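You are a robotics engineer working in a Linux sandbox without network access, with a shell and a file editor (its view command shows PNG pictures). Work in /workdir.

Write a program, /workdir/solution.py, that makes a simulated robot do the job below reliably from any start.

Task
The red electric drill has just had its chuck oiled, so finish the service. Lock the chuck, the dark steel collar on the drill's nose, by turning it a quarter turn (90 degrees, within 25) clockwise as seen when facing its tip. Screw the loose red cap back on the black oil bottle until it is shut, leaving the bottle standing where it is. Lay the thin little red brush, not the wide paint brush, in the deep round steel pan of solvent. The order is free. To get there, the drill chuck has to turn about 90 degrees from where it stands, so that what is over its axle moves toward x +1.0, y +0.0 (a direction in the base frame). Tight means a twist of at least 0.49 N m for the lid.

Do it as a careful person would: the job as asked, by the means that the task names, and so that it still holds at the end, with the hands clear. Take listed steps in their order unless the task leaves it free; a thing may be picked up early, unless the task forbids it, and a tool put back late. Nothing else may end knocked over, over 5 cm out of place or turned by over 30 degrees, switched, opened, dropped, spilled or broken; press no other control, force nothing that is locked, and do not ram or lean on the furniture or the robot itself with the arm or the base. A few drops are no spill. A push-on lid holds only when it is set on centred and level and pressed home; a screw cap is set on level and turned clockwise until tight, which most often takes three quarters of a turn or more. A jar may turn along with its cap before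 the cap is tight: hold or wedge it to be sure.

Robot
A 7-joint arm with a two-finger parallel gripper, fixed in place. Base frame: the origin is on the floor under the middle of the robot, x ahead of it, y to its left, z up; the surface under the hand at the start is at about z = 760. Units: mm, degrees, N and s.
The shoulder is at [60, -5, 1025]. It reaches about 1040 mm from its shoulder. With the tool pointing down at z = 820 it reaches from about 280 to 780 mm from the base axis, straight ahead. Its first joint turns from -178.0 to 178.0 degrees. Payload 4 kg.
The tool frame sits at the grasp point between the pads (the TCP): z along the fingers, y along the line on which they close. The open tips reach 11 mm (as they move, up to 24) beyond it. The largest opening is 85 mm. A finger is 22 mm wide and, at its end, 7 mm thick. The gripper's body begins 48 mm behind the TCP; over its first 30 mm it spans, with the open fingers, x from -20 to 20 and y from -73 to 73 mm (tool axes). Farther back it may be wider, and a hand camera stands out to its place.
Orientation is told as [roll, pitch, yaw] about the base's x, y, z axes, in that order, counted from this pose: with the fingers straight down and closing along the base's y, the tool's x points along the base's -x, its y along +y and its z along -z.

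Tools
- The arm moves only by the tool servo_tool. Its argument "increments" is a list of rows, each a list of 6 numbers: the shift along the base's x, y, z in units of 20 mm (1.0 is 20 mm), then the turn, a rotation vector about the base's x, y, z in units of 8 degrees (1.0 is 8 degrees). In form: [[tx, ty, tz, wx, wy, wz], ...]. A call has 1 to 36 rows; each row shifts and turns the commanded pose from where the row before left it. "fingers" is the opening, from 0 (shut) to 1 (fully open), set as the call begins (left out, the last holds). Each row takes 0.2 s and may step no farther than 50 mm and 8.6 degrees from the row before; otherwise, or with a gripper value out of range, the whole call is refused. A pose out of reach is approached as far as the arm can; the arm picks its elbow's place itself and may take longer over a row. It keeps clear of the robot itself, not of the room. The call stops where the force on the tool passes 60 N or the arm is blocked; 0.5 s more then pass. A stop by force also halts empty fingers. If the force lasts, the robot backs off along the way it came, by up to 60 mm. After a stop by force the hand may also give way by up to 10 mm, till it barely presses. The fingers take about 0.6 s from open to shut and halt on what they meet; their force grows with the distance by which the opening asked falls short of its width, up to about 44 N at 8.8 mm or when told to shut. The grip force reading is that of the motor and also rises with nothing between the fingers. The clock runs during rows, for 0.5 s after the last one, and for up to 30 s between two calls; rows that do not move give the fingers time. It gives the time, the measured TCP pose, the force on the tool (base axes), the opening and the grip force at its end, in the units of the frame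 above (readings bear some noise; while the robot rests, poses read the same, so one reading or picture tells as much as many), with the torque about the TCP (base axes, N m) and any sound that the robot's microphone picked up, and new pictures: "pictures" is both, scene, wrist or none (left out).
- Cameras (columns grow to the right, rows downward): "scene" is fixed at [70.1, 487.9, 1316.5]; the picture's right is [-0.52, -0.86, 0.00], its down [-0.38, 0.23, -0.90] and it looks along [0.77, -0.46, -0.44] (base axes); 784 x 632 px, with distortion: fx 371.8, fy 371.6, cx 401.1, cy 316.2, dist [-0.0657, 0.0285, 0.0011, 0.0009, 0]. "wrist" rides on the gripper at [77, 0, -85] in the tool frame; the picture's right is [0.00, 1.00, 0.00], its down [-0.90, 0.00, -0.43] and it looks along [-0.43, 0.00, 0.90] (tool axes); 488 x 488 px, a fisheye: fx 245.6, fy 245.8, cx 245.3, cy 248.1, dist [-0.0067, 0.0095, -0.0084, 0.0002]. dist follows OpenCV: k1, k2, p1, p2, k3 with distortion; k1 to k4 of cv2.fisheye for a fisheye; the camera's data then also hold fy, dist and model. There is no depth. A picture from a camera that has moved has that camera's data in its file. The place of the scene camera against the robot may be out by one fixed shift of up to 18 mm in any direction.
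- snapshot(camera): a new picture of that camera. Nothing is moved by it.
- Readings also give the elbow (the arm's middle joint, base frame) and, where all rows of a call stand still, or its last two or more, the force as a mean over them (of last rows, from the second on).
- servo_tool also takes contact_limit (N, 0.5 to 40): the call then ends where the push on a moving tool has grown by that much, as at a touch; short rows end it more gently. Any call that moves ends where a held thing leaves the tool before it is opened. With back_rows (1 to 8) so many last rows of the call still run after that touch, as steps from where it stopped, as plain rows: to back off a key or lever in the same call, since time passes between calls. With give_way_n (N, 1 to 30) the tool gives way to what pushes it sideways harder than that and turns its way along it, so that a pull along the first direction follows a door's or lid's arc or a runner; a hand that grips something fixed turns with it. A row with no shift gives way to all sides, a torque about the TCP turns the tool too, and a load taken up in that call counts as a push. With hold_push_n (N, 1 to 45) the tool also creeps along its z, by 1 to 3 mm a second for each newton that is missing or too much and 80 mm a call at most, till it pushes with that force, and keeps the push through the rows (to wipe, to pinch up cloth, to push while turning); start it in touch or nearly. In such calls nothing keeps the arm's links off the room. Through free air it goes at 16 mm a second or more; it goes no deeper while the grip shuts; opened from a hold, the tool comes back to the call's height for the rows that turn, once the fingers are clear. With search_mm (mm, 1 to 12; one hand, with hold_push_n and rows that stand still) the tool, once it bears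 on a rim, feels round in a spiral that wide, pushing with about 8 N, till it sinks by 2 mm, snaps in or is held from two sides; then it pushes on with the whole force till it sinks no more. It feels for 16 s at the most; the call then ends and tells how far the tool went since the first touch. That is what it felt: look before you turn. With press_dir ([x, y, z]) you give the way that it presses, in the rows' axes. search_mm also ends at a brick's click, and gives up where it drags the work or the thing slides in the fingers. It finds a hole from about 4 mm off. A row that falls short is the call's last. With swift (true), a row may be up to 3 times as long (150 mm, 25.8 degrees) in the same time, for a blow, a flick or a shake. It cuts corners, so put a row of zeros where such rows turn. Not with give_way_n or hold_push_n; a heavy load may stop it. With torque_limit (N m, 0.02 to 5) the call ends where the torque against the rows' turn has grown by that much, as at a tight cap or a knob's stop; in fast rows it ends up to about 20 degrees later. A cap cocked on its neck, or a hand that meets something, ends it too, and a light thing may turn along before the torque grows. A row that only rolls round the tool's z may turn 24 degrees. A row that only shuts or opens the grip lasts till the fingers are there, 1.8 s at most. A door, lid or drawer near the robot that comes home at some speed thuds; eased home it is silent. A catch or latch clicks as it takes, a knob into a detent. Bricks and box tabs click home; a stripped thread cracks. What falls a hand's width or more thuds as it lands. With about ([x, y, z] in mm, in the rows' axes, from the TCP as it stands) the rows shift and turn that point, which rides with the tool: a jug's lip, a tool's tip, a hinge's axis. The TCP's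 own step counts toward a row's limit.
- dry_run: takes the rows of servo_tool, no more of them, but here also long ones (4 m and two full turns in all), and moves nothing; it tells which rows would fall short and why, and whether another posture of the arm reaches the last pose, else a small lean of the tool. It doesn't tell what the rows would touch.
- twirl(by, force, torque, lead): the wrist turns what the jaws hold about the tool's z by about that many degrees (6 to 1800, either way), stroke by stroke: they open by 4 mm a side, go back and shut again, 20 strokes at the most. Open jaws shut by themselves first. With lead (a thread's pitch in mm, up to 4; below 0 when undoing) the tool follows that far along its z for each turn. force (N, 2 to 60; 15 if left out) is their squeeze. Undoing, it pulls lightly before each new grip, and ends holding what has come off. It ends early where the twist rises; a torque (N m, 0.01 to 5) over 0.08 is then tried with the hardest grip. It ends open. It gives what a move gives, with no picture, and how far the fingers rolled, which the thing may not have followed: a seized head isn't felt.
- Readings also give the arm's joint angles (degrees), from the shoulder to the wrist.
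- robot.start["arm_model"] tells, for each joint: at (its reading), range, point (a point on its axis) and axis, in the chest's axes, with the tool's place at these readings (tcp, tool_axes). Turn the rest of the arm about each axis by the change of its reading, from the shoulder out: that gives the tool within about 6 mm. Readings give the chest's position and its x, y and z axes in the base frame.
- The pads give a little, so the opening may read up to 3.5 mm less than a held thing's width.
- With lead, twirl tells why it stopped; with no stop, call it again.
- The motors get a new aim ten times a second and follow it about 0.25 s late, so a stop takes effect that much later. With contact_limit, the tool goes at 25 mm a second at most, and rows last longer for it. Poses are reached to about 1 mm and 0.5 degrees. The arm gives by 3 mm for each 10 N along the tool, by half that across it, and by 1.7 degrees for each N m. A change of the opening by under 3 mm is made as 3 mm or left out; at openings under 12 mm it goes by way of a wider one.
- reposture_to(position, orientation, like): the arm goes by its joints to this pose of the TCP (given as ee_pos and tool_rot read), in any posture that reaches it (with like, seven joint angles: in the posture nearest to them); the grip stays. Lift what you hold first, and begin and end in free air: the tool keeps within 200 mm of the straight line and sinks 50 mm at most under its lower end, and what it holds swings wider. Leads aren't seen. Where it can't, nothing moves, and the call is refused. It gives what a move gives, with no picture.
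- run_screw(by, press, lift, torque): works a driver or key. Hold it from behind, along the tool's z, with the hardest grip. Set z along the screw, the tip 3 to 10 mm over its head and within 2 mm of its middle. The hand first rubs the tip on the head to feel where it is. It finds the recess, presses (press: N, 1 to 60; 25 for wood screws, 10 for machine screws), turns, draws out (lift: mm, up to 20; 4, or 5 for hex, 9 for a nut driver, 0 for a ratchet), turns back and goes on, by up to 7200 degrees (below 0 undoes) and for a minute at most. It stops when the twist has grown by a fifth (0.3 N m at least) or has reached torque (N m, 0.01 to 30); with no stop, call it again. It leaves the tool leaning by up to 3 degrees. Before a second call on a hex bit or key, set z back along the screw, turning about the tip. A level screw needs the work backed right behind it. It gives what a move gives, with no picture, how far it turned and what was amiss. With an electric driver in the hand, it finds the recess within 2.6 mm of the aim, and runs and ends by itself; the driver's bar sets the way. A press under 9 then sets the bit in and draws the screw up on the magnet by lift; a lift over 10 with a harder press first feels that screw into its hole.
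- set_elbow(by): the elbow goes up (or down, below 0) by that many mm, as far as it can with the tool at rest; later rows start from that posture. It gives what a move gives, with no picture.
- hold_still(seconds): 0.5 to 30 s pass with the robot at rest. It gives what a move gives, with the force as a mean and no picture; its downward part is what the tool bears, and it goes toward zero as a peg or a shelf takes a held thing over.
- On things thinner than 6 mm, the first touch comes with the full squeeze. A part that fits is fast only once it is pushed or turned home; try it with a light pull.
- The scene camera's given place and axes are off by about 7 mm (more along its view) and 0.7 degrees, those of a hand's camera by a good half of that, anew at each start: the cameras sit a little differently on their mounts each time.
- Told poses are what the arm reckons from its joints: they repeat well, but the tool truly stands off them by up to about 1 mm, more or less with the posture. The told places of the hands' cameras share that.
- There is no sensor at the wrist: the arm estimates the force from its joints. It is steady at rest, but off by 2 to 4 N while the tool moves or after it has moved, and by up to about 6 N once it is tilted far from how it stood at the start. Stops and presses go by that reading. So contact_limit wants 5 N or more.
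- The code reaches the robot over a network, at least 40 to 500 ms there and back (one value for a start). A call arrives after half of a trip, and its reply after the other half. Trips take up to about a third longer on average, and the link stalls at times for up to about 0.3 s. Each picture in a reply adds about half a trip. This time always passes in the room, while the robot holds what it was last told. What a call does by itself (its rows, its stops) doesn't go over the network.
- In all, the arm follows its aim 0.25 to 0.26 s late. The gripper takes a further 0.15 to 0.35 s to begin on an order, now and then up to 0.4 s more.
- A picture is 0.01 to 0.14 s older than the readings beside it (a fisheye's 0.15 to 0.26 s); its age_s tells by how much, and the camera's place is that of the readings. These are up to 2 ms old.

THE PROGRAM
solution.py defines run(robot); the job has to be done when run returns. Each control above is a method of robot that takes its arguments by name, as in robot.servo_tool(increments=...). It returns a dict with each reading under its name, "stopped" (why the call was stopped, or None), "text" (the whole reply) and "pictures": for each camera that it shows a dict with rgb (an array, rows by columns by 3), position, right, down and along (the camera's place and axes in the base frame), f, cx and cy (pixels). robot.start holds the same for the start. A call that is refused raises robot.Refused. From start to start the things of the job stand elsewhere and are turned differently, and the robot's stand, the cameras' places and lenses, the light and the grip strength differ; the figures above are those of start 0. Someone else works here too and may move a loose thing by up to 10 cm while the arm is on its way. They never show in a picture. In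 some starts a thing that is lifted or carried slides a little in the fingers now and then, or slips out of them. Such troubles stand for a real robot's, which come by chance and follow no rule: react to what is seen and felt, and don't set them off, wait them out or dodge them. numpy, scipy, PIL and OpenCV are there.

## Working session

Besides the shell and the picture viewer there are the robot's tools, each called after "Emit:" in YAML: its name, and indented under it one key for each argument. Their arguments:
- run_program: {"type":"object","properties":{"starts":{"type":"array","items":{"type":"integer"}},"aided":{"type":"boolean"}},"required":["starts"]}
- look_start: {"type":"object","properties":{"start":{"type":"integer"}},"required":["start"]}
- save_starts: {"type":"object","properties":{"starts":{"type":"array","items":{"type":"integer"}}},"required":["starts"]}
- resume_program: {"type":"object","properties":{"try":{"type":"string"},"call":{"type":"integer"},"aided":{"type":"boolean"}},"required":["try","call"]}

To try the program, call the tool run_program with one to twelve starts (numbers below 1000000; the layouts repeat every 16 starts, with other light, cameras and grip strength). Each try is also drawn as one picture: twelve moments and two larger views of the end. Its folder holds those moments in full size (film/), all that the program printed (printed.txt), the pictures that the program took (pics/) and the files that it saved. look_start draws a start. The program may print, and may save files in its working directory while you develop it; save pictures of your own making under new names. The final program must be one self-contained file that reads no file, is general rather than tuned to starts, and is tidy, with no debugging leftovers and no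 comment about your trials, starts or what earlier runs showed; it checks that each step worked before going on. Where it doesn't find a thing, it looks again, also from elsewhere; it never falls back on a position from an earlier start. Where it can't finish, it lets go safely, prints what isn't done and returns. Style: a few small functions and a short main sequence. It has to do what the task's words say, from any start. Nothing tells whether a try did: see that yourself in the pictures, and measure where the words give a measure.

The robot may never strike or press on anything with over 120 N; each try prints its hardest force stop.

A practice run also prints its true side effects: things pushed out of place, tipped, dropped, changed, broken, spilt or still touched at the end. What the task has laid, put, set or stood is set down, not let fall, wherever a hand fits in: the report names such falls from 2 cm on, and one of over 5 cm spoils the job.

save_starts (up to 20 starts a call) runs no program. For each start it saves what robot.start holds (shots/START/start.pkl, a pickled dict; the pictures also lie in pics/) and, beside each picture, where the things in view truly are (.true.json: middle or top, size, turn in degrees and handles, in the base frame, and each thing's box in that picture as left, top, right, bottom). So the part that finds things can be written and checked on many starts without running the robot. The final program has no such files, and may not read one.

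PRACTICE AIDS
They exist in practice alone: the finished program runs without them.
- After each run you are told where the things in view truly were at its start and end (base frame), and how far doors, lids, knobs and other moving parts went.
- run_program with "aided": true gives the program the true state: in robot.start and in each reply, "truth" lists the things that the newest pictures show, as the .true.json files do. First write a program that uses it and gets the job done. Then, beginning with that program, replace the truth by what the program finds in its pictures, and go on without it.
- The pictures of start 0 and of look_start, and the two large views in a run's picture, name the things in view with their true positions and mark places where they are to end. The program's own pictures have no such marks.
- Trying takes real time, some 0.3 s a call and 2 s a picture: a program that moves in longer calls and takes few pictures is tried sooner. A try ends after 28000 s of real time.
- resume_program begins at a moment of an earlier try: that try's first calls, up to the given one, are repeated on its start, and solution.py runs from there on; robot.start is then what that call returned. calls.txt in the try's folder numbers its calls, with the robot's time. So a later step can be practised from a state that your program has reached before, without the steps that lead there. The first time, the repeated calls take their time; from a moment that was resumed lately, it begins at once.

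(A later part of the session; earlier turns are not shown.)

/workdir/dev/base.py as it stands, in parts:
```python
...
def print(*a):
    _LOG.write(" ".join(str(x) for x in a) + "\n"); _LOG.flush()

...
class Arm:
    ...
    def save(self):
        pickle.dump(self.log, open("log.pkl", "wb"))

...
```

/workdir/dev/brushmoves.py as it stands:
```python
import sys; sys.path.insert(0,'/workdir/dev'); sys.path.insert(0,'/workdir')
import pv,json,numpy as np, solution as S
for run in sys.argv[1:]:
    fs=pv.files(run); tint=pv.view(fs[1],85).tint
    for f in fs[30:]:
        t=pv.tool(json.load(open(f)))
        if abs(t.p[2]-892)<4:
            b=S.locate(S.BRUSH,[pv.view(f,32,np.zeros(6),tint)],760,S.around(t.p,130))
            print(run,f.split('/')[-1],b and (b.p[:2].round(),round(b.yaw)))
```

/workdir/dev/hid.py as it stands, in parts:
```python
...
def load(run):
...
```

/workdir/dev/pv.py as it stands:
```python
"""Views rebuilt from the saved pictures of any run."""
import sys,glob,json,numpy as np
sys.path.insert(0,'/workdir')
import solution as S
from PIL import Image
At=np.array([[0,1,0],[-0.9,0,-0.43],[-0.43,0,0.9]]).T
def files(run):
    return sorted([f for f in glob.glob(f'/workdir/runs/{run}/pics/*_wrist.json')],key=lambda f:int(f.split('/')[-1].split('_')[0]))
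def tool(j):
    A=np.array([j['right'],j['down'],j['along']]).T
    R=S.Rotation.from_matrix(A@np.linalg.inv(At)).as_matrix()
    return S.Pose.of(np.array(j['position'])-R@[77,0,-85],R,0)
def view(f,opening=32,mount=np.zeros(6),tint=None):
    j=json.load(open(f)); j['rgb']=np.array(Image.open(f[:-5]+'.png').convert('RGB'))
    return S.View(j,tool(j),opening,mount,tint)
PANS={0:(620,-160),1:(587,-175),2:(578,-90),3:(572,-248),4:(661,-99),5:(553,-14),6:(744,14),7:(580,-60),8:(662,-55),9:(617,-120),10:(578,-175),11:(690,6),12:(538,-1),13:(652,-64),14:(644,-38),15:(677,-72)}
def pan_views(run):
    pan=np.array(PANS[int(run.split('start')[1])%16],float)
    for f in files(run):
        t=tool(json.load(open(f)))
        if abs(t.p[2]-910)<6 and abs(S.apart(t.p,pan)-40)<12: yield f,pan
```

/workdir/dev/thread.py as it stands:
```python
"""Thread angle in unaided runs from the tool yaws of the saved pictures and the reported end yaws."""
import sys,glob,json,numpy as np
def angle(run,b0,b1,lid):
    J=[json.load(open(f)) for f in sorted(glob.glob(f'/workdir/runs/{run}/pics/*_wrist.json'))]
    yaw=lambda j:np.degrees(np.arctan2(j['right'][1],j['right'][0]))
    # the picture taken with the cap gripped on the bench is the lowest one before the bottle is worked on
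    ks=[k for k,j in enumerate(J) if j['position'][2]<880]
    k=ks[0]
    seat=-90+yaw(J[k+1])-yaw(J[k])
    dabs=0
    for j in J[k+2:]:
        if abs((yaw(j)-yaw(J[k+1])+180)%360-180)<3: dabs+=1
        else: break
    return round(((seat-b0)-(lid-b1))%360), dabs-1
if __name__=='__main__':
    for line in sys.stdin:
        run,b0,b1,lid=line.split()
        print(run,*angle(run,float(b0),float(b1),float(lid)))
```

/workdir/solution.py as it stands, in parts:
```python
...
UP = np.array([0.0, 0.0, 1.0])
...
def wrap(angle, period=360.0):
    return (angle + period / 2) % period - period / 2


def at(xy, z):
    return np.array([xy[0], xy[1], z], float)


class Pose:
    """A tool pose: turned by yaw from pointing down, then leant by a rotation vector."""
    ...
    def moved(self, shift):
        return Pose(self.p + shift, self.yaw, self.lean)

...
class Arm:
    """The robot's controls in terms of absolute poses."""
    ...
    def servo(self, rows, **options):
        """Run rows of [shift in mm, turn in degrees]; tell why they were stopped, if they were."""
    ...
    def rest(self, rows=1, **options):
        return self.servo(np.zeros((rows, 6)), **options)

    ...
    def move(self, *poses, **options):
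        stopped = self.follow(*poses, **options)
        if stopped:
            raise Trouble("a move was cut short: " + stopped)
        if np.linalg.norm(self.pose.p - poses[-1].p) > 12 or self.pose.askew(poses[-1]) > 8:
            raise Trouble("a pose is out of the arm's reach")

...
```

Emit:
run_program:
  starts: [95004,95005,95006,95007,95008,95009,95010,95011,95012,95013,95020,95021]

```text
start 95004: the program ran to its end; ended at 545 s after 286 calls; force stops 0; side effects: none; picture: runs/035_start95004/film.png
truly, at the start (base frame, mm): drill chuck middle [600.0, 431.0, 793.0], turned to -0.0 degrees (shut 0.0, open 360.0); motor oil bottle middle [595.0, 318.0, 871.0], turned 151.0 degrees; small grease brush middle [378.0, 249.0, 765.0], turned 98.0 degrees; parts wash pan middle [538.0, -1.0, 798.0], turned -113.0 degrees
truly, at the end (base frame, mm): drill chuck middle [598.0, 430.0, 793.0], turned to -90.6 degrees (shut 0.0, open 360.0); motor oil bottle middle [593.0, 317.0, 871.0], turned 149.0 degrees; parts wash pan middle [538.0, -1.0, 798.0], turned -113.0 degrees; lid middle [593.0, 317.0, 976.0], turned -26.0 degrees
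truly, parts that move: drill chuck turns from 0 (shut) to 360 (open) degrees: -0 at the start, -90.7 to -0 on the way, -90.6 at the end; drill trigger slides from 0 (shut) to 6 (open) mm: -0 at the start, -0 to -0 on the way, -0 at the end; roller lever turns from 0 (shut) to 18 (open) degrees: 0.1 at the start, 0.1 to 0.1 on the way, 0.1 at the end; selector wheel turns from -36 (shut) to 36 (open) degrees: 0 at the start, 0 to 0 on the way, 0 at the end; lever roller turns from 0 (shut) to 360 (open) degrees: 0.1 at the start, 0.1 to 0.1 on the way, 0.1 at the end
soak_brush: something is in the way of the brush
The service is finished.

start 95005: the program ran to its end; ended at 415 s after 243 calls; force stops 0; side effects: none; picture: runs/035_start95005/film.png
truly, at the start (base frame, mm): drill chuck middle [650.0, 381.0, 793.0], turned to -0.0 degrees (shut 0.0, open 360.0); motor oil bottle middle [611.0, 219.0, 871.0], turned 30.0 degrees; small grease brush middle [453.0, -5.0, 765.0], turned 122.0 degrees; parts wash pan middle [652.0, -64.0, 798.0], turned 100.0 degrees; lid middle [420.0, 380.0, 771.0], turned -90.0 degrees
truly, at the end (base frame, mm): drill chuck middle [651.0, 380.0, 793.0], turned to -91.1 degrees (shut 0.0, open 360.0); motor oil bottle middle [612.0, 217.0, 871.0], turned 27.0 degrees; parts wash pan middle [652.0, -64.0, 798.0], turned 100.0 degrees; lid middle [612.0, 217.0, 976.0], turned -30.0 degrees
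truly, parts that move: drill chuck turns from 0 (shut) to 360 (open) degrees: -0 at the start, -91.1 to -0 on the way, -91.1 at the end; drill trigger slides from 0 (shut) to 6 (open) mm: -0 at the start, -0 to -0 on the way, -0 at the end; roller lever turns from 0 (shut) to 18 (open) degrees: 0.1 at the start, 0.1 to 0.1 on the way, 0.1 at the end; selector wheel turns from -36 (shut) to 36 (open) degrees: 0 at the start, 0 to 0 on the way, 0 at the end; lever roller turns from 0 (shut) to 360 (open) degrees: 0.1 at the start, 0.1 to 0.1 on the way, 0.1 at the end
The service is finished.

start 95006: the program ran to its end; ended at 425 s after 280 calls; force stops 0; side effects: none; picture: runs/035_start95006/film.png
truly, at the start (base frame, mm): drill chuck middle [650.0, 331.0, 793.0], turned to -0.0 degrees (shut 0.0, open 360.0); motor oil bottle middle [604.0, 220.0, 871.0], turned 67.0 degrees; small grease brush middle [413.0, -117.0, 765.0], turned -49.0 degrees; parts wash pan middle [644.0, -38.0, 798.0], turned -159.0 degrees; lid middle [420.0, 330.0, 771.0], turned -90.0 degrees
truly, at the end (base frame, mm): drill chuck middle [650.0, 330.0, 793.0], turned to -91.6 degrees (shut 0.0, open 360.0); motor oil bottle middle [605.0, 219.0, 871.0], turned 66.0 degrees; parts wash pan middle [644.0, -38.0, 798.0], turned -159.0 degrees; lid middle [605.0, 219.0, 976.0], turned -22.0 degrees
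truly, parts that move: drill chuck turns from 0 (shut) to 360 (open) degrees: -0 at the start, -91.6 to -0 on the way, -91.6 at the end; drill trigger slides from 0 (shut) to 6 (open) mm: -0 at the start, -0 to -0 on the way, -0 at the end; roller lever turns from 0 (shut) to 18 (open) degrees: 0.1 at the start, 0.1 to 0.1 on the way, 0.1 at the end; lever roller turns from 0 (shut) to 360 (open) degrees: 0.1 at the start, 0.1 to 0.1 on the way, 0.1 at the end; selector wheel turns from -36 (shut) to 36 (open) degrees: 0 at the start, 0 to 0 on the way, 0 at the end
soak_brush: the fingers closed to 0 mm and not on the brush
The service is finished.

start 95007: the program ran to its end; ended at 371 s after 265 calls; force stops 0; side effects: none; picture: runs/035_start95007/film.png
truly, at the start (base frame, mm): drill chuck middle [700.0, 381.0, 793.0], turned to -0.0 degrees (shut 0.0, open 360.0); motor oil bottle middle [647.0, 182.0, 871.0], turned 169.0 degrees; small grease brush middle [471.0, 212.0, 765.0], turned -45.0 degrees; parts wash pan middle [677.0, -72.0, 798.0], turned -170.0 degrees; lid middle [470.0, 380.0, 771.0], turned -90.0 degrees
truly, at the end (base frame, mm): drill chuck middle [700.0, 380.0, 793.0], turned to -90.5 degrees (shut 0.0, open 360.0); motor oil bottle middle [647.0, 182.0, 871.0], turned 169.0 degrees; parts wash pan middle [677.0, -72.0, 798.0], turned -170.0 degrees; lid middle [647.0, 182.0, 976.0], turned -27.0 degrees
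truly, parts that move: drill chuck turns from 0 (shut) to 360 (open) degrees: -0 at the start, -90.5 to -0 on the way, -90.5 at the end; drill trigger slides from 0 (shut) to 6 (open) mm: -0 at the start, -0 to -0 on the way, -0 at the end; roller lever turns from 0 (shut) to 18 (open) degrees: 0.1 at the start, 0.1 to 0.1 on the way, 0.1 at the end; selector wheel turns from -36 (shut) to 36 (open) degrees: 0 at the start, 0 to 0 on the way, 0 at the end; lever roller turns from 0 (shut) to 360 (open) degrees: 0.1 at the start, 0.1 to 0.1 on the way, 0.1 at the end
The service is finished.

start 95008: the program ran to its end; ended at 354 s after 249 calls; force stops 0; side effects: none; picture: runs/035_start95008/film.png
truly, at the start (base frame, mm): drill chuck middle [650.0, 381.0, 793.0], turned to -0.0 degrees (shut 0.0, open 360.0); motor oil bottle middle [647.0, 230.0, 871.0], turned 16.0 degrees; small grease brush middle [392.0, 156.0, 765.0], turned 169.0 degrees; parts wash pan middle [620.0, -160.0, 798.0], turned -24.0 degrees; lid middle [420.0, 380.0, 771.0], turned -90.0 degrees
truly, at the end (base frame, mm): drill chuck middle [649.0, 380.0, 793.0], turned to -91.7 degrees (shut 0.0, open 360.0); motor oil bottle middle [647.0, 231.0, 871.0], turned 17.0 degrees; parts wash pan middle [620.0, -160.0, 798.0], turned -24.0 degrees; lid middle [647.0, 231.0, 976.0], turned -25.0 degrees
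truly, parts that move: drill chuck turns from 0 (shut) to 360 (open) degrees: -0 at the start, -91.7 to -0 on the way, -91.7 at the end; drill trigger slides from 0 (shut) to 6 (open) mm: -0 at the start, -0 to -0 on the way, -0 at the end; roller lever turns from 0 (shut) to 18 (open) degrees: 0.1 at the start, 0.1 to 0.1 on the way, 0.1 at the end; selector wheel turns from -36 (shut) to 36 (open) degrees: 0 at the start, 0 to 0 on the way, 0 at the end; lever roller turns from 0 (shut) to 360 (open) degrees: 0.1 at the start, 0.1 to 0.1 on the way, 0.1 at the end
The service is finished.

start 95009: the program ran to its end; ended at 372 s after 247 calls; force stops 0; side effects: none; picture: runs/035_start95009/film.png
truly, at the start (base frame, mm): drill chuck middle [650.0, 381.0, 793.0], turned to -0.0 degrees (shut 0.0, open 360.0); motor oil bottle middle [615.0, 203.0, 871.0], turned -27.0 degrees; small grease brush middle [403.0, 273.0, 765.0], turned -178.0 degrees; parts wash pan middle [587.0, -175.0, 798.0], turned -27.0 degrees; lid middle [420.0, 380.0, 771.0], turned -90.0 degrees
truly, at the end (base frame, mm): drill chuck middle [650.0, 380.0, 793.0], turned to -91.5 degrees (shut 0.0, open 360.0); motor oil bottle middle [615.0, 198.0, 871.0], turned -25.0 degrees; parts wash pan middle [587.0, -175.0, 798.0], turned -27.0 degrees; lid middle [615.0, 198.0, 976.0], turned -26.0 degrees
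truly, parts that move: drill chuck turns from 0 (shut) to 360 (open) degrees: -0 at the start, -91.5 to -0 on the way, -91.5 at the end; drill trigger slides from 0 (shut) to 6 (open) mm: -0 at the start, -0 to -0 on the way, -0 at the end; roller lever turns from 0 (shut) to 18 (open) degrees: 0.1 at the start, 0.1 to 0.1 on the way, 0.1 at the end; selector wheel turns from -36 (shut) to 36 (open) degrees: 0 at the start, 0 to 0 on the way, 0 at the end; lever roller turns from 0 (shut) to 360 (open) degrees: 0.1 at the start, 0.1 to 0.1 on the way, 0.1 at the end
The service is finished.

start 95010: the program ran to its end; ended at 375 s after 263 calls; force stops 0; side effects: none; picture: runs/035_start95010/film.png
truly, at the start (base frame, mm): drill chuck middle [600.0, 331.0, 793.0], turned to -0.0 degrees (shut 0.0, open 360.0); motor oil bottle middle [570.0, 171.0, 871.0], turned -113.0 degrees; small grease brush middle [423.0, 207.0, 765.0], turned 77.0 degrees; parts wash pan middle [578.0, -90.0, 798.0], turned -13.0 degrees; lid middle [370.0, 330.0, 771.0], turned -90.0 degrees; spark plug middle [350.0, 550.0, 810.0], turned -70.0 degrees
truly, at the end (base frame, mm): drill chuck middle [601.0, 330.0, 793.0], turned to -92.0 degrees (shut 0.0, open 360.0); motor oil bottle middle [573.0, 165.0, 871.0], turned -111.0 degrees; parts wash pan middle [578.0, -90.0, 798.0], turned -13.0 degrees; lid middle [573.0, 165.0, 976.0], turned -27.0 degrees
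truly, parts that move: drill chuck turns from 0 (shut) to 360 (open) degrees: -0 at the start, -92 to -0 on the way, -92 at the end; drill trigger slides from 0 (shut) to 6 (open) mm: -0 at the start, -0 to -0 on the way, -0 at the end; roller lever turns from 0 (shut) to 18 (open) degrees: 0.1 at the start, 0.1 to 0.1 on the way, 0.1 at the end; selector wheel turns from -36 (shut) to 36 (open) degrees: 0 at the start, 0 to 0 on the way, 0 at the end; lever roller turns from 0 (shut) to 360 (open) degrees: 0.1 at the start, 0.1 to 0.1 on the way, 0.1 at the end
The service is finished.

start 95011: the program ran to its end; ended at 431 s after 252 calls; force stops 0; side effects: none; picture: runs/035_start95011/film.png
truly, at the start (base frame, mm): drill chuck middle [650.0, 331.0, 793.0], turned to -0.0 degrees (shut 0.0, open 360.0); motor oil bottle middle [602.0, 206.0, 871.0], turned 85.0 degrees; small grease brush middle [626.0, 49.0, 765.0], turned -168.0 degrees; parts wash pan middle [572.0, -248.0, 798.0], turned 174.0 degrees; lid middle [420.0, 330.0, 771.0], turned -90.0 degrees
truly, at the end (base frame, mm): drill chuck middle [650.0, 330.0, 793.0], turned to -91.7 degrees (shut 0.0, open 360.0); motor oil bottle middle [604.0, 206.0, 871.0], turned 83.0 degrees; parts wash pan middle [572.0, -248.0, 798.0], turned 174.0 degrees; lid middle [604.0, 206.0, 976.0], turned -27.0 degrees
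truly, parts that move: drill chuck turns from 0 (shut) to 360 (open) degrees: -0 at the start, -91.7 to -0 on the way, -91.7 at the end; drill trigger slides from 0 (shut) to 6 (open) mm: -0 at the start, -0 to -0 on the way, -0 at the end; roller lever turns from 0 (shut) to 18 (open) degrees: 0.1 at the start, 0.1 to 0.1 on the way, 0.1 at the end; lever roller turns from 0 (shut) to 360 (open) degrees: 0.1 at the start, 0.1 to 0.1 on the way, 0.1 at the end; selector wheel turns from -36 (shut) to 36 (open) degrees: 0 at the start, 0 to 0 on the way, 0 at the end
The service is finished.

start 95012: the program ran to its end; ended at 458 s after 280 calls; force stops 0; side effects: none; picture: runs/035_start95012/film.png
truly, at the start (base frame, mm): drill chuck middle [700.0, 331.0, 793.0], turned to -0.0 degrees (shut 0.0, open 360.0); motor oil bottle middle [638.0, 149.0, 871.0], turned -73.0 degrees; small grease brush middle [429.0, 183.0, 765.0], turned -133.0 degrees; parts wash pan middle [661.0, -99.0, 798.0], turned 159.0 degrees; lid middle [470.0, 330.0, 771.0], turned -90.0 degrees
truly, at the end (base frame, mm): drill chuck middle [699.0, 330.0, 793.0], turned to -90.4 degrees (shut 0.0, open 360.0); motor oil bottle middle [639.0, 149.0, 871.0], turned -73.0 degrees; parts wash pan middle [661.0, -99.0, 798.0], turned 159.0 degrees; lid middle [639.0, 149.0, 976.0], turned -7.0 degrees
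truly, parts that move: drill chuck turns from 0 (shut) to 360 (open) degrees: -0 at the start, -90.4 to -0 on the way, -90.4 at the end; drill trigger slides from 0 (shut) to 6 (open) mm: -0 at the start, -0 to -0 on the way, -0 at the end; roller lever turns from 0 (shut) to 18 (open) degrees: 0.1 at the start, 0.1 to 0.1 on the way, 0.1 at the end; selector wheel turns from -36 (shut) to 36 (open) degrees: 0 at the start, 0 to 0 on the way, 0 at the end; lever roller turns from 0 (shut) to 360 (open) degrees: 0.1 at the start, 0.1 to 0.1 on the way, 0.1 at the end
soak_brush: the fingers closed to 0 mm and not on the brush
The service is finished.

start 95013: the program ran to its end; ended at 370 s after 240 calls; force stops 0; side effects: none; picture: runs/035_start95013/film.png
truly, at the start (base frame, mm): drill chuck middle [600.0, 381.0, 793.0], turned to -0.0 degrees (shut 0.0, open 360.0); motor oil bottle middle [627.0, 270.0, 871.0], turned -10.0 degrees; small grease brush middle [360.0, 319.0, 765.0], turned -13.0 degrees; parts wash pan middle [553.0, -14.0, 798.0], turned -75.0 degrees
truly, at the end (base frame, mm): drill chuck middle [599.0, 380.0, 793.0], turned to -93.7 degrees (shut 0.0, open 360.0); motor oil bottle middle [628.0, 265.0, 871.0], turned -11.0 degrees; parts wash pan middle [553.0, -14.0, 798.0], turned -75.0 degrees; lid middle [628.0, 265.0, 976.0], turned 48.0 degrees
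truly, parts that move: drill chuck turns from 0 (shut) to 360 (open) degrees: -0 at the start, -93.7 to -0 on the way, -93.7 at the end; drill trigger slides from 0 (shut) to 6 (open) mm: -0 at the start, -0 to -0 on the way, -0 at the end; roller lever turns from 0 (shut) to 18 (open) degrees: 0.1 at the start, 0.1 to 0.1 on the way, 0.1 at the end; lever roller turns from 0 (shut) to 360 (open) degrees: 0.1 at the start, 0.1 to 0.1 on the way, 0.1 at the end; selector wheel turns from -36 (shut) to 36 (open) degrees: 0 at the start, 0 to 0 on the way, 0 at the end
The service is finished.

start 95020: the program ran to its end; ended at 337 s after 221 calls; force stops 0; side effects: none; picture: runs/035_start95020/film.png
truly, at the start (base frame, mm): drill chuck middle [600.0, 431.0, 793.0], turned to -0.0 degrees (shut 0.0, open 360.0); motor oil bottle middle [595.0, 318.0, 871.0], turned 151.0 degrees; small grease brush middle [378.0, 249.0, 765.0], turned 98.0 degrees; parts wash pan middle [538.0, -1.0, 798.0], turned -113.0 degrees
truly, at the end (base frame, mm): drill chuck middle [600.0, 430.0, 793.0], turned to -91.2 degrees (shut 0.0, open 360.0); motor oil bottle middle [594.0, 318.0, 871.0], turned 150.0 degrees; parts wash pan middle [538.0, -1.0, 798.0], turned -113.0 degrees; lid middle [594.0, 318.0, 976.0], turned -26.0 degrees
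truly, parts that move: drill chuck turns from 0 (shut) to 360 (open) degrees: -0 at the start, -91.2 to -0 on the way, -91.2 at the end; drill trigger slides from 0 (shut) to 6 (open) mm: -0 at the start, -0 to -0 on the way, -0 at the end; roller lever turns from 0 (shut) to 18 (open) degrees: 0.1 at the start, 0.1 to 0.1 on the way, 0.1 at the end; selector wheel turns from -36 (shut) to 36 (open) degrees: 0 at the start, 0 to 0 on the way, 0 at the end; lever roller turns from 0 (shut) to 360 (open) degrees: 0.1 at the start, 0.1 to 0.1 on the way, 0.1 at the end
The service is finished.

start 95021: the program ran to its end; ended at 366 s after 241 calls; force stops 0; side effects: none; picture: runs/035_start95021/film.png
truly, at the start (base frame, mm): drill chuck middle [650.0, 381.0, 793.0], turned to -0.0 degrees (shut 0.0, open 360.0); motor oil bottle middle [611.0, 219.0, 871.0], turned 30.0 degrees; small grease brush middle [453.0, -5.0, 765.0], turned 122.0 degrees; parts wash pan middle [652.0, -64.0, 798.0], turned 100.0 degrees; lid middle [420.0, 380.0, 771.0], turned -90.0 degrees; spark plug middle [400.0, 600.0, 810.0], turned -70.0 degrees; cylinder head middle [400.0, 600.0, 782.0], turned -70.0 degrees
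truly, at the end (base frame, mm): drill chuck middle [651.0, 380.0, 793.0], turned to -92.2 degrees (shut 0.0, open 360.0); motor oil bottle middle [613.0, 219.0, 871.0], turned 28.0 degrees; parts wash pan middle [652.0, -64.0, 798.0], turned 100.0 degrees; lid middle [613.0, 219.0, 976.0], turned -30.0 degrees
truly, parts that move: drill chuck turns from 0 (shut) to 360 (open) degrees: -0 at the start, -92.2 to -0 on the way, -92.2 at the end; drill trigger slides from 0 (shut) to 6 (open) mm: -0 at the start, -0 to -0 on the way, -0 at the end; roller lever turns from 0 (shut) to 18 (open) degrees: 0.1 at the start, 0.1 to 0.1 on the way, 0.1 at the end; selector wheel turns from -36 (shut) to 36 (open) degrees: 0 at the start, 0 to 0 on the way, 0 at the end; lever roller turns from 0 (shut) to 360 (open) degrees: 0.1 at the start, 0.1 to 0.1 on the way, 0.1 at the end
The service is finished.
```

```bash
cd /workdir; md5sum solution.py; python3 dev/thread.py <<'EOF'
035_start95004 151 149 -26
035_start95005 30 27 -30
035_start95006 67 66 -22
035_start95007 169 169 -27
035_start95008 16 17 -25
035_start95009 -27 -25 -26
035_start95010 -113 -111 -27
035_start95011 85 83 -27
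035_start95012 -73 -73 -7
035_start95013 -10 -11 48
035_start95020 151 150 -26
035_start95021 30 28 -30
EOF
python3 dev/brushmoves.py 035_start95004 035_start95006 035_start95012; python3 - <<'EOF'
import glob
from PIL import Image, ImageDraw
runs=sorted(glob.glob('/workdir/runs/035_*')); W=220
im=Image.new('RGB',(6*W,2*W))
for i,r in enumerate(runs):
    f=sorted(glob.glob(r+'/pics/*wrist.png'),key=lambda f:int(f.split('/')[-1].split('_')[0]))[-1]
    c=Image.open(f).convert('RGB').crop((74,10,414,350)).resize((W,W)); ImageDraw.Draw(c).text((4,4),r[-5:],fill=(255,255,0)); im.paste(c,(i%6*W,i//6*W))
im.save('/tmp/x.png')
EOF
```

```text
05f16bd5e049b79b3541dc9e58962988  solution.py
035_start95004 256 3
035_start95005 257 2
035_start95006 256 2
035_start95007 257 3
035_start95008 256 2
035_start95009 257 2
035_start95010 255 11
035_start95011 258 2
035_start95012 252 2
035_start95013 255 3
035_start95020 257 2
035_start95021 259 2
035_start95004 274_wrist.json (array([377., 232.]), 98)
035_start95004 310_wrist.json (array([356., 283.]), 99)
035_start95006 265_wrist.json (array([ 399., -105.]), 131)
035_start95006 302_wrist.json (array([436., -23.]), 128)
035_start95012 266_wrist.json (array([441., 201.]), 47)
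035_start95012 302_wrist.json (array([458., 138.]), 52)
```

View /tmp/x.png

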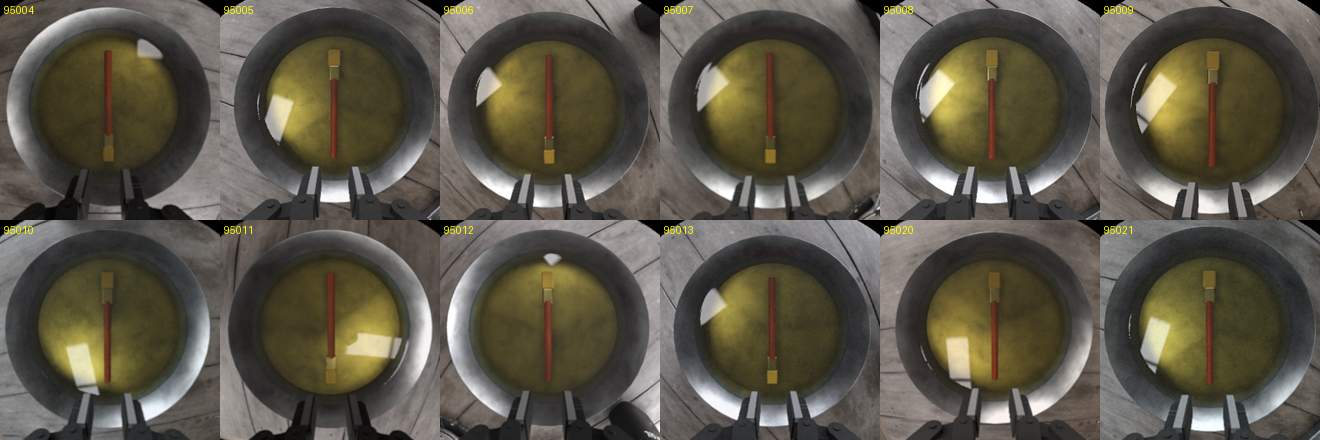

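```bash
cd /workdir; head -30 dev/x4.py; echo ...; head -24 dev/x5.py; python3 - <<'EOF'
import sys; sys.path.insert(0,'/workdir/dev')
import pv,json
calls=[l.split()[0] for l in open('runs/035_start95012/calls.txt') if 'snapshot' in l]
for c,f in list(zip(calls,pv.files('035_start95012')[1:]))[10:46]:
    t=pv.tool(json.load(open(f))); print(c,round(t.p[2],1),round(t.yaw,1),end=' | ')
EOF
```

```text
def run(robot):
    _S["f"] = open("log.txt", "w"); robot = _Spy(robot)
    bench = Bench(robot); arm = bench.arm
    def st(tag):
        T = {t["name"]: t for t in arm.reply.get("truth", [])}
        b, l, c = T.get("motor oil bottle"), T.get("lid"), T.get("drill chuck")
        LOG("#", tag, "yaw %.1f z %.1f Fz %.0f Tz %.2f" % (arm.pose.yaw, arm.pose.p[2], arm.reply["contact_force"][2], arm.reply["torque"][2]), b and l and (b["centre"], b["yaw"], (l["yaw"] - b["yaw"]) % 360), c and c["centre"])
    try:
        bench.unfold()
        top, capped = find_bottle(bench)
        put_cap_on(bench, top)
        top, capped = find_bottle(bench)
        grip_cap(bench, top, 150)
        arm.rest(4, hold_push_n=15, pictures="wrist"); st("seat")
        arm.servo([[0, 0, 0, 0, 0, -12]] * 19, hold_push_n=15)
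        arm.rest(6, hold_push_n=2, pictures="wrist"); st("run")
        chuck = bench.places["chuck"].p
        yaw = _S["truth"]["motor oil bottle"]["yaw"]
        here = arm.pose
        goal = Pose(at((chuck[0] + 42, chuck[1] - 36 - 29 - 3), here.p[2]), here.yaw - wrap(yaw, 180))
        arm.move(here.moved(UP * 12), step=4); st("lift")
        arm.move(goal.moved(UP * 12), step=6)
        arm.move(goal, step=3)
        arm.rest(6, hold_push_n=20, pictures="wrist"); st("down")
        for i in range(60):
            arm.servo([[0, 0, 0, 0, 0, -1]], hold_push_n=20, pictures="wrist"); st("step")
            if abs(arm.reply["torque"][2]) > 1.2: break
        for i in range(25):
            arm.servo([[0, 0, 0, 0, 0, 1]], hold_push_n=20, pictures="wrist"); st("back")
...

def run(robot):
    _S["f"] = open("log.txt", "w"); robot = _Spy(robot)
    arm = Arm(robot); yaw = arm.pose.yaw
    def st():
        T = {t["name"]: t for t in arm.reply.get("truth", [])}
        return [(T[n]["centre"][:2], T[n]["yaw"], T[n]["tilt"]) for n in ("motor oil bottle", "lid") if n in T]
    try:
        for theta in (8, 13):
          for r, angle in [(0, 0)] + [(1.6, a) for a in range(45, 360, 90)] + [(3, a) for a in range(0, 360, 45)]:
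            seated = Pose(np.array([626.4, 271.0, 993.5]) + heading(yaw + 90 + angle) * r, yaw)
            level = seated.backed(15)
            mouth, u = level.p - UP * 25.5, level.R[:, 1]
            tilted = level.turned(np.cross(UP, u) * theta, mouth)
            arm.move(tilted.moved(5 * u + 12 * UP), step=8)
            s = arm.follow(tilted.moved(5 * u - 0.5 * UP), tilted.moved(-2.5 * u - UP), level.moved(-2.5 * u - 4 * UP), seated.backed(-3), step=2, contact_limit=10, pictures="wrist")
            LOG("#", theta, r, angle, "left %.1f" % (arm.pose.p[2] - 993.5), "lean %.0f" % np.linalg.norm(arm.pose.lean), arm.reply["contact_force"], (s or "")[8:17], st())
            arm.move(arm.pose.moved(UP * (1020 - arm.pose.p[2])), step=4)
        arm.rest(pictures="wrist"); LOG("#", st())
    except Exception:
        LOG(traceback.format_exc())
35 859.5 -96.0 | 48 784.4 -5.9 | 51 1034.0 -30.8 | 54 1028.1 -30.3 | 57 989.0 -30.4 | 62 1033.9 -30.4 | 65 1034.3 -120.4 | 68 1034.2 149.5 | 71 1033.6 59.6 | 83 991.2 -15.8 | 88 990.7 -63.3 | 93 990.2 -111.5 | 98 989.6 -159.7 | 103 989.7 152.3 | 108 988.8 104.4 | 113 987.9 56.5 | 116 987.8 88.3 | 121 987.1 40.5 | 124 987.2 88.4 | 129 986.1 40.5 | 132 986.1 86.4 | 137 984.3 38.5 | 140 984.2 82.3 | 145 1034.0 59.6 | 148 1033.7 149.5 | 151 1033.9 -120.2 | 154 1033.8 -30.6 | 165 988.9 129.5 | 170 987.7 81.9 | 173 987.7 123.6 | 178 1034.8 59.5 | 181 1034.3 149.8 | 184 1034.5 -120.3 | 187 1032.9 -30.3 | 191 923.6 -90.9 | 224 923.9 -90.6 | 
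```

```bash
cd /workdir; cat > dev/x9.py <<'EOF'


def run(robot):
    arm = Arm(robot)
    def state():
        T = {t["name"]: t for t in arm.reply.get("truth", [])}
        b, l = T["motor oil bottle"], T["lid"]
        return b["yaw"], (l["yaw"] - b["yaw"]) % 360
    arm.rest(3, pictures="both")
    yaw, rel = state(); print("as left: bottle", yaw, "lid on bottle", rel)
    here = arm.pose
    goal = Pose(at((700 + 42, 331 - 68), here.p[2]), here.yaw - wrap(yaw, 180))
    arm.move(here.moved(UP * 12), step=4); arm.move(goal.moved(UP * 12), step=6); arm.move(goal, step=3)
    arm.rest(6, hold_push_n=10, pictures="both"); zero = arm.reply["torque"][2]; print("wedged", state(), zero)
    out = []
    for i in range(45):
        arm.servo([[0, 0, 0, 0, 0, -1]], hold_push_n=10, pictures="both")
        out.append("%.2f:%d/%d" % (arm.reply["torque"][2], *state()))
        if abs(arm.reply["torque"][2]) > 1.1: break
    print("twist:bottle/lid on bottle", *out)
EOF
cat dev/final_v4.py dev/x9.py > solution.py
```

```text
(no output)
```

Emit:
resume_program:
  try: "035_start95012"
  call: 172
  aided: true

```text
start 95012: the program crashed; ended at 272 s after 3 calls; force stops 0; side effects: motor oil was pushed out of place; motor oil/cap is still touched; picture: runs/036_start95012/film.png
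truly, at the start (base frame, mm): drill chuck middle [700.0, 331.0, 793.0], turned to -0.0 degrees (shut 0.0, open 360.0); motor oil bottle middle [638.0, 149.0, 871.0], turned -73.0 degrees; small grease brush middle [429.0, 183.0, 765.0], turned -133.0 degrees; parts wash pan middle [661.0, -99.0, 798.0], turned 159.0 degrees; lid middle [470.0, 330.0, 771.0], turned -90.0 degrees
truly, at the end (base frame, mm): drill chuck middle [700.0, 331.0, 793.0], turned to -0.0 degrees (shut 0.0, open 360.0); motor oil bottle middle [703.0, 218.0, 884.0], turned -28.0 degrees; small grease brush middle [429.0, 183.0, 765.0], turned -133.0 degrees; parts wash pan middle [661.0, -99.0, 798.0], turned 159.0 degrees; lid middle [703.0, 218.0, 988.0], turned 38.0 degrees; electric drill middle [652.0, 453.0, 793.0], turned -90.0 degrees; drill trigger middle [654.0, 484.0, 777.0], slid to -0.0 (shut 0.0, open 6.0); black wire offcut middle [644.0, 517.0, 785.0]; dark grey wire offcut middle [611.0, 524.0, 781.0]; lever roller middle [967.0, -40.0, 811.0], turned to 0.1 degrees (shut 0.0, open 360.0); roller lever middle [981.0, -33.0, 814.0], turned to 0.1 degrees (shut 0.0, open 18.0)
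truly, parts that move: drill chuck turns from 0 (shut) to 360 (open) degrees: -0 at the start, -0 to -0 on the way, -0 at the end; drill trigger slides from 0 (shut) to 6 (open) mm: -0 at the start, -0 to -0 on the way, -0 at the end; roller lever turns from 0 (shut) to 18 (open) degrees: 0.1 at the start, 0.1 to 0.1 on the way, 0.1 at the end; selector wheel turns from -36 (shut) to 36 (open) degrees: 0 at the start, 0 to 0 on the way, 0 at the end; lever roller turns from 0 (shut) to 360 (open) degrees: 0.1 at the start, 0.1 to 0.1 on the way, 0.1 at the end
as left: bottle -73.0 lid on bottle 66.0
Traceback (most recent call last):
  File "solution.py", line 1133, in run
    arm.move(here.moved(UP * 12), step=4); arm.move(goal.moved(UP * 12), step=6); arm.move(goal, step=3)
                                           ~~~~~~~~^^^^^^^^^^^^^^^^^^^^^^^^^^^^^
  File "solution.py", line 185, in move
    raise Trouble("a pose is out of the arm's reach")
<run_path>.Trouble: a pose is out of the arm's reach
```

```bash
cd /workdir; sed -i 's/goal = Pose(at((700 + 42, 331 - 68), here.p\[2\]), here.yaw - wrap(yaw, 180))/goal = Pose(at((650, 284), here.p[2]), here.yaw - wrap(yaw + 90, 180))/' dev/x9.py; cat dev/final_v4.py dev/x9.py > solution.py; grep -n 'goal = Pose' dev/x9.py
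```

```text
12:    goal = Pose(at((650, 284), here.p[2]), here.yaw - wrap(yaw + 90, 180))
```

Emit:
resume_program:
  try: "035_start95012"
  call: 172
  aided: true

```text
start 95012: the program ran to its end; ended at 326 s after 50 calls; force stops 0; side effects: motor oil was pushed out of place; motor oil/cap is still touched; picture: runs/037_start95012/film.png
truly, at the start (base frame, mm): drill chuck middle [700.0, 331.0, 793.0], turned to -0.0 degrees (shut 0.0, open 360.0); motor oil bottle middle [638.0, 149.0, 871.0], turned -73.0 degrees; small grease brush middle [429.0, 183.0, 765.0], turned -133.0 degrees; parts wash pan middle [661.0, -99.0, 798.0], turned 159.0 degrees; lid middle [470.0, 330.0, 771.0], turned -90.0 degrees
truly, at the end (base frame, mm): drill chuck middle [715.0, 331.0, 793.0], turned to 12.5 degrees (shut 0.0, open 360.0); motor oil bottle middle [648.0, 283.0, 872.0], turned -135.0 degrees; small grease brush middle [429.0, 183.0, 765.0], turned -133.0 degrees; parts wash pan middle [661.0, -99.0, 798.0], turned 159.0 degrees; lid middle [649.0, 282.0, 976.0], turned -68.0 degrees; electric drill middle [656.0, 448.0, 793.0], turned -85.0 degrees; drill trigger middle [656.0, 479.0, 777.0], slid to -0.0 (shut 0.0, open 6.0); black wire offcut middle [644.0, 518.0, 785.0]; dark grey wire offcut middle [614.0, 518.0, 781.0]; spark plug middle [450.0, 550.0, 810.0], turned -70.0 degrees; cylinder head middle [450.0, 550.0, 782.0], turned -70.0 degrees
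truly, parts that move: drill chuck turns from 0 (shut) to 360 (open) degrees: -0 at the start, -0.4 to 12.5 on the way, 12.5 at the end; drill trigger slides from 0 (shut) to 6 (open) mm: -0 at the start, -0 to -0 on the way, -0 at the end; roller lever turns from 0 (shut) to 18 (open) degrees: 0.1 at the start, 0.1 to 0.1 on the way, 0.1 at the end; selector wheel turns from -36 (shut) to 36 (open) degrees: 0 at the start, 0 to 0 on the way, 0 at the end
as left: bottle -73.0 lid on bottle 66.0
wedged (-90.0, 66.0) 0.02
twist:bottle/lid on bottle 0.04:-91/67 0.05:-92/67 0.03:-93/67 0.11:-94/67 0.14:-95/67 0.14:-96/67 0.11:-97/67 0.11:-98/67 0.12:-99/67 0.14:-100/67 0.12:-101/67 0.10:-102/67 0.04:-103/67 0.14:-104/67 0.24:-105/67 0.24:-106/67 0.21:-107/67 0.18:-108/67 0.21:-109/67 0.17:-110/67 0.28:-111/67 0.30:-111/66 0.26:-113/67 0.21:-114/67 0.30:-115/67 0.19:-116/67 0.13:-117/67 0.15:-118/67 0.24:-118/66 0.26:-120/67 0.30:-121/67 0.29:-122/67 0.38:-122/66 0.32:-124/67 0.12:-125/67 0.10:-126/67 0.12:-127/67 0.14:-128/67 0.03:-129/67 0.22:-129/66 0.13:-131/67 0.27:-131/66 0.22:-133/67 0.13:-133/66 0.01:-135/67
```

```bash
cd /workdir; sed -i 's/hold_push_n=10/hold_push_n=38/g; s/range(45)/range(36)/' dev/x9.py; cat dev/final_v4.py dev/x9.py > solution.py
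```

```text
(no output)
```

Emit:
resume_program:
  try: "035_start95012"
  call: 172
  aided: true

```text
start 95012: the program ran to its end; ended at 315 s after 41 calls; force stops 0; side effects: motor oil was pushed out of place; motor oil/cap is still touched; picture: runs/038_start95012/film.png
truly, at the start (base frame, mm): drill chuck middle [700.0, 331.0, 793.0], turned to -0.0 degrees (shut 0.0, open 360.0); motor oil bottle middle [638.0, 149.0, 871.0], turned -73.0 degrees; small grease brush middle [429.0, 183.0, 765.0], turned -133.0 degrees; parts wash pan middle [661.0, -99.0, 798.0], turned 159.0 degrees; lid middle [470.0, 330.0, 771.0], turned -90.0 degrees
truly, at the end (base frame, mm): drill chuck middle [711.0, 331.0, 793.0], turned to 12.6 degrees (shut 0.0, open 360.0); motor oil bottle middle [650.0, 284.0, 871.0], turned -122.0 degrees; small grease brush middle [429.0, 183.0, 765.0], turned -133.0 degrees; parts wash pan middle [661.0, -99.0, 798.0], turned 159.0 degrees; lid middle [650.0, 284.0, 976.0], turned -56.0 degrees; electric drill middle [655.0, 450.0, 793.0], turned -86.0 degrees; drill trigger middle [656.0, 480.0, 777.0], slid to -0.0 (shut 0.0, open 6.0); black wire offcut middle [644.0, 518.0, 785.0]; dark grey wire offcut middle [613.0, 520.0, 781.0]; spark plug middle [450.0, 550.0, 810.0], turned -70.0 degrees; cylinder head middle [450.0, 550.0, 782.0], turned -70.0 degrees
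truly, parts that move: drill chuck turns from 0 (shut) to 360 (open) degrees: -0 at the start, -0 to 12.6 on the way, 12.6 at the end; drill trigger slides from 0 (shut) to 6 (open) mm: -0 at the start, -0 to -0 on the way, -0 at the end; roller lever turns from 0 (shut) to 18 (open) degrees: 0.1 at the start, 0.1 to 0.1 on the way, 0.1 at the end; selector wheel turns from -36 (shut) to 36 (open) degrees: 0 at the start, 0 to 0 on the way, 0 at the end
as left: bottle -73.0 lid on bottle 66.0
wedged (-91.0, 67.0) -0.08
twist:bottle/lid on bottle 0.15:-91/67 0.30:-91/66 0.46:-92/67 0.51:-93/67 0.39:-94/66 0.34:-95/67 0.37:-96/67 0.46:-97/67 0.41:-98/67 0.39:-98/66 0.39:-99/66 0.40:-100/66 0.36:-101/66 0.45:-102/66 0.46:-103/67 0.49:-104/67 0.45:-105/67 0.44:-106/67 0.56:-106/66 0.51:-107/66 0.47:-108/67 0.39:-109/67 0.50:-109/66 0.47:-110/66 0.52:-111/66 0.42:-112/66 0.47:-113/66 0.47:-114/66 0.55:-115/66 0.60:-116/66 0.59:-117/66 0.59:-118/67 0.59:-119/66 0.57:-120/67 0.57:-121/67 0.60:-122/66
```

```bash
cd /workdir; cp dev/final_v4.py solution.py; md5sum solution.py runs/035_start95021/solution.py runs/030_start84000/solution.py; python3 -m py_compile solution.py && tail -14 solution.py; grep -c 'LOG\|truth\|pickle' solution.py
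```

```text
05f16bd5e049b79b3541dc9e58962988  solution.py
05f16bd5e049b79b3541dc9e58962988  runs/035_start95021/solution.py
05f16bd5e049b79b3541dc9e58962988  runs/030_start84000/solution.py
        if succeeds(step, bench):
            return True
        succeeds(Bench.let_go, bench)
        succeeds(Bench.survey, bench, shift)
    return False


def run(robot):
    bench = Bench(robot)
    jobs = {"the bottle is not shut": shut_bottle, "the chuck is not locked": lock_chuck,
            "the brush is not in the pan": soak_brush}
    undone = [lack for lack, step in jobs.items() if not attempt(step, bench)]
    succeeds(Bench.park, bench)
    print("Not done: " + "; ".join(undone) if undone else "The service is finished.")
0
```

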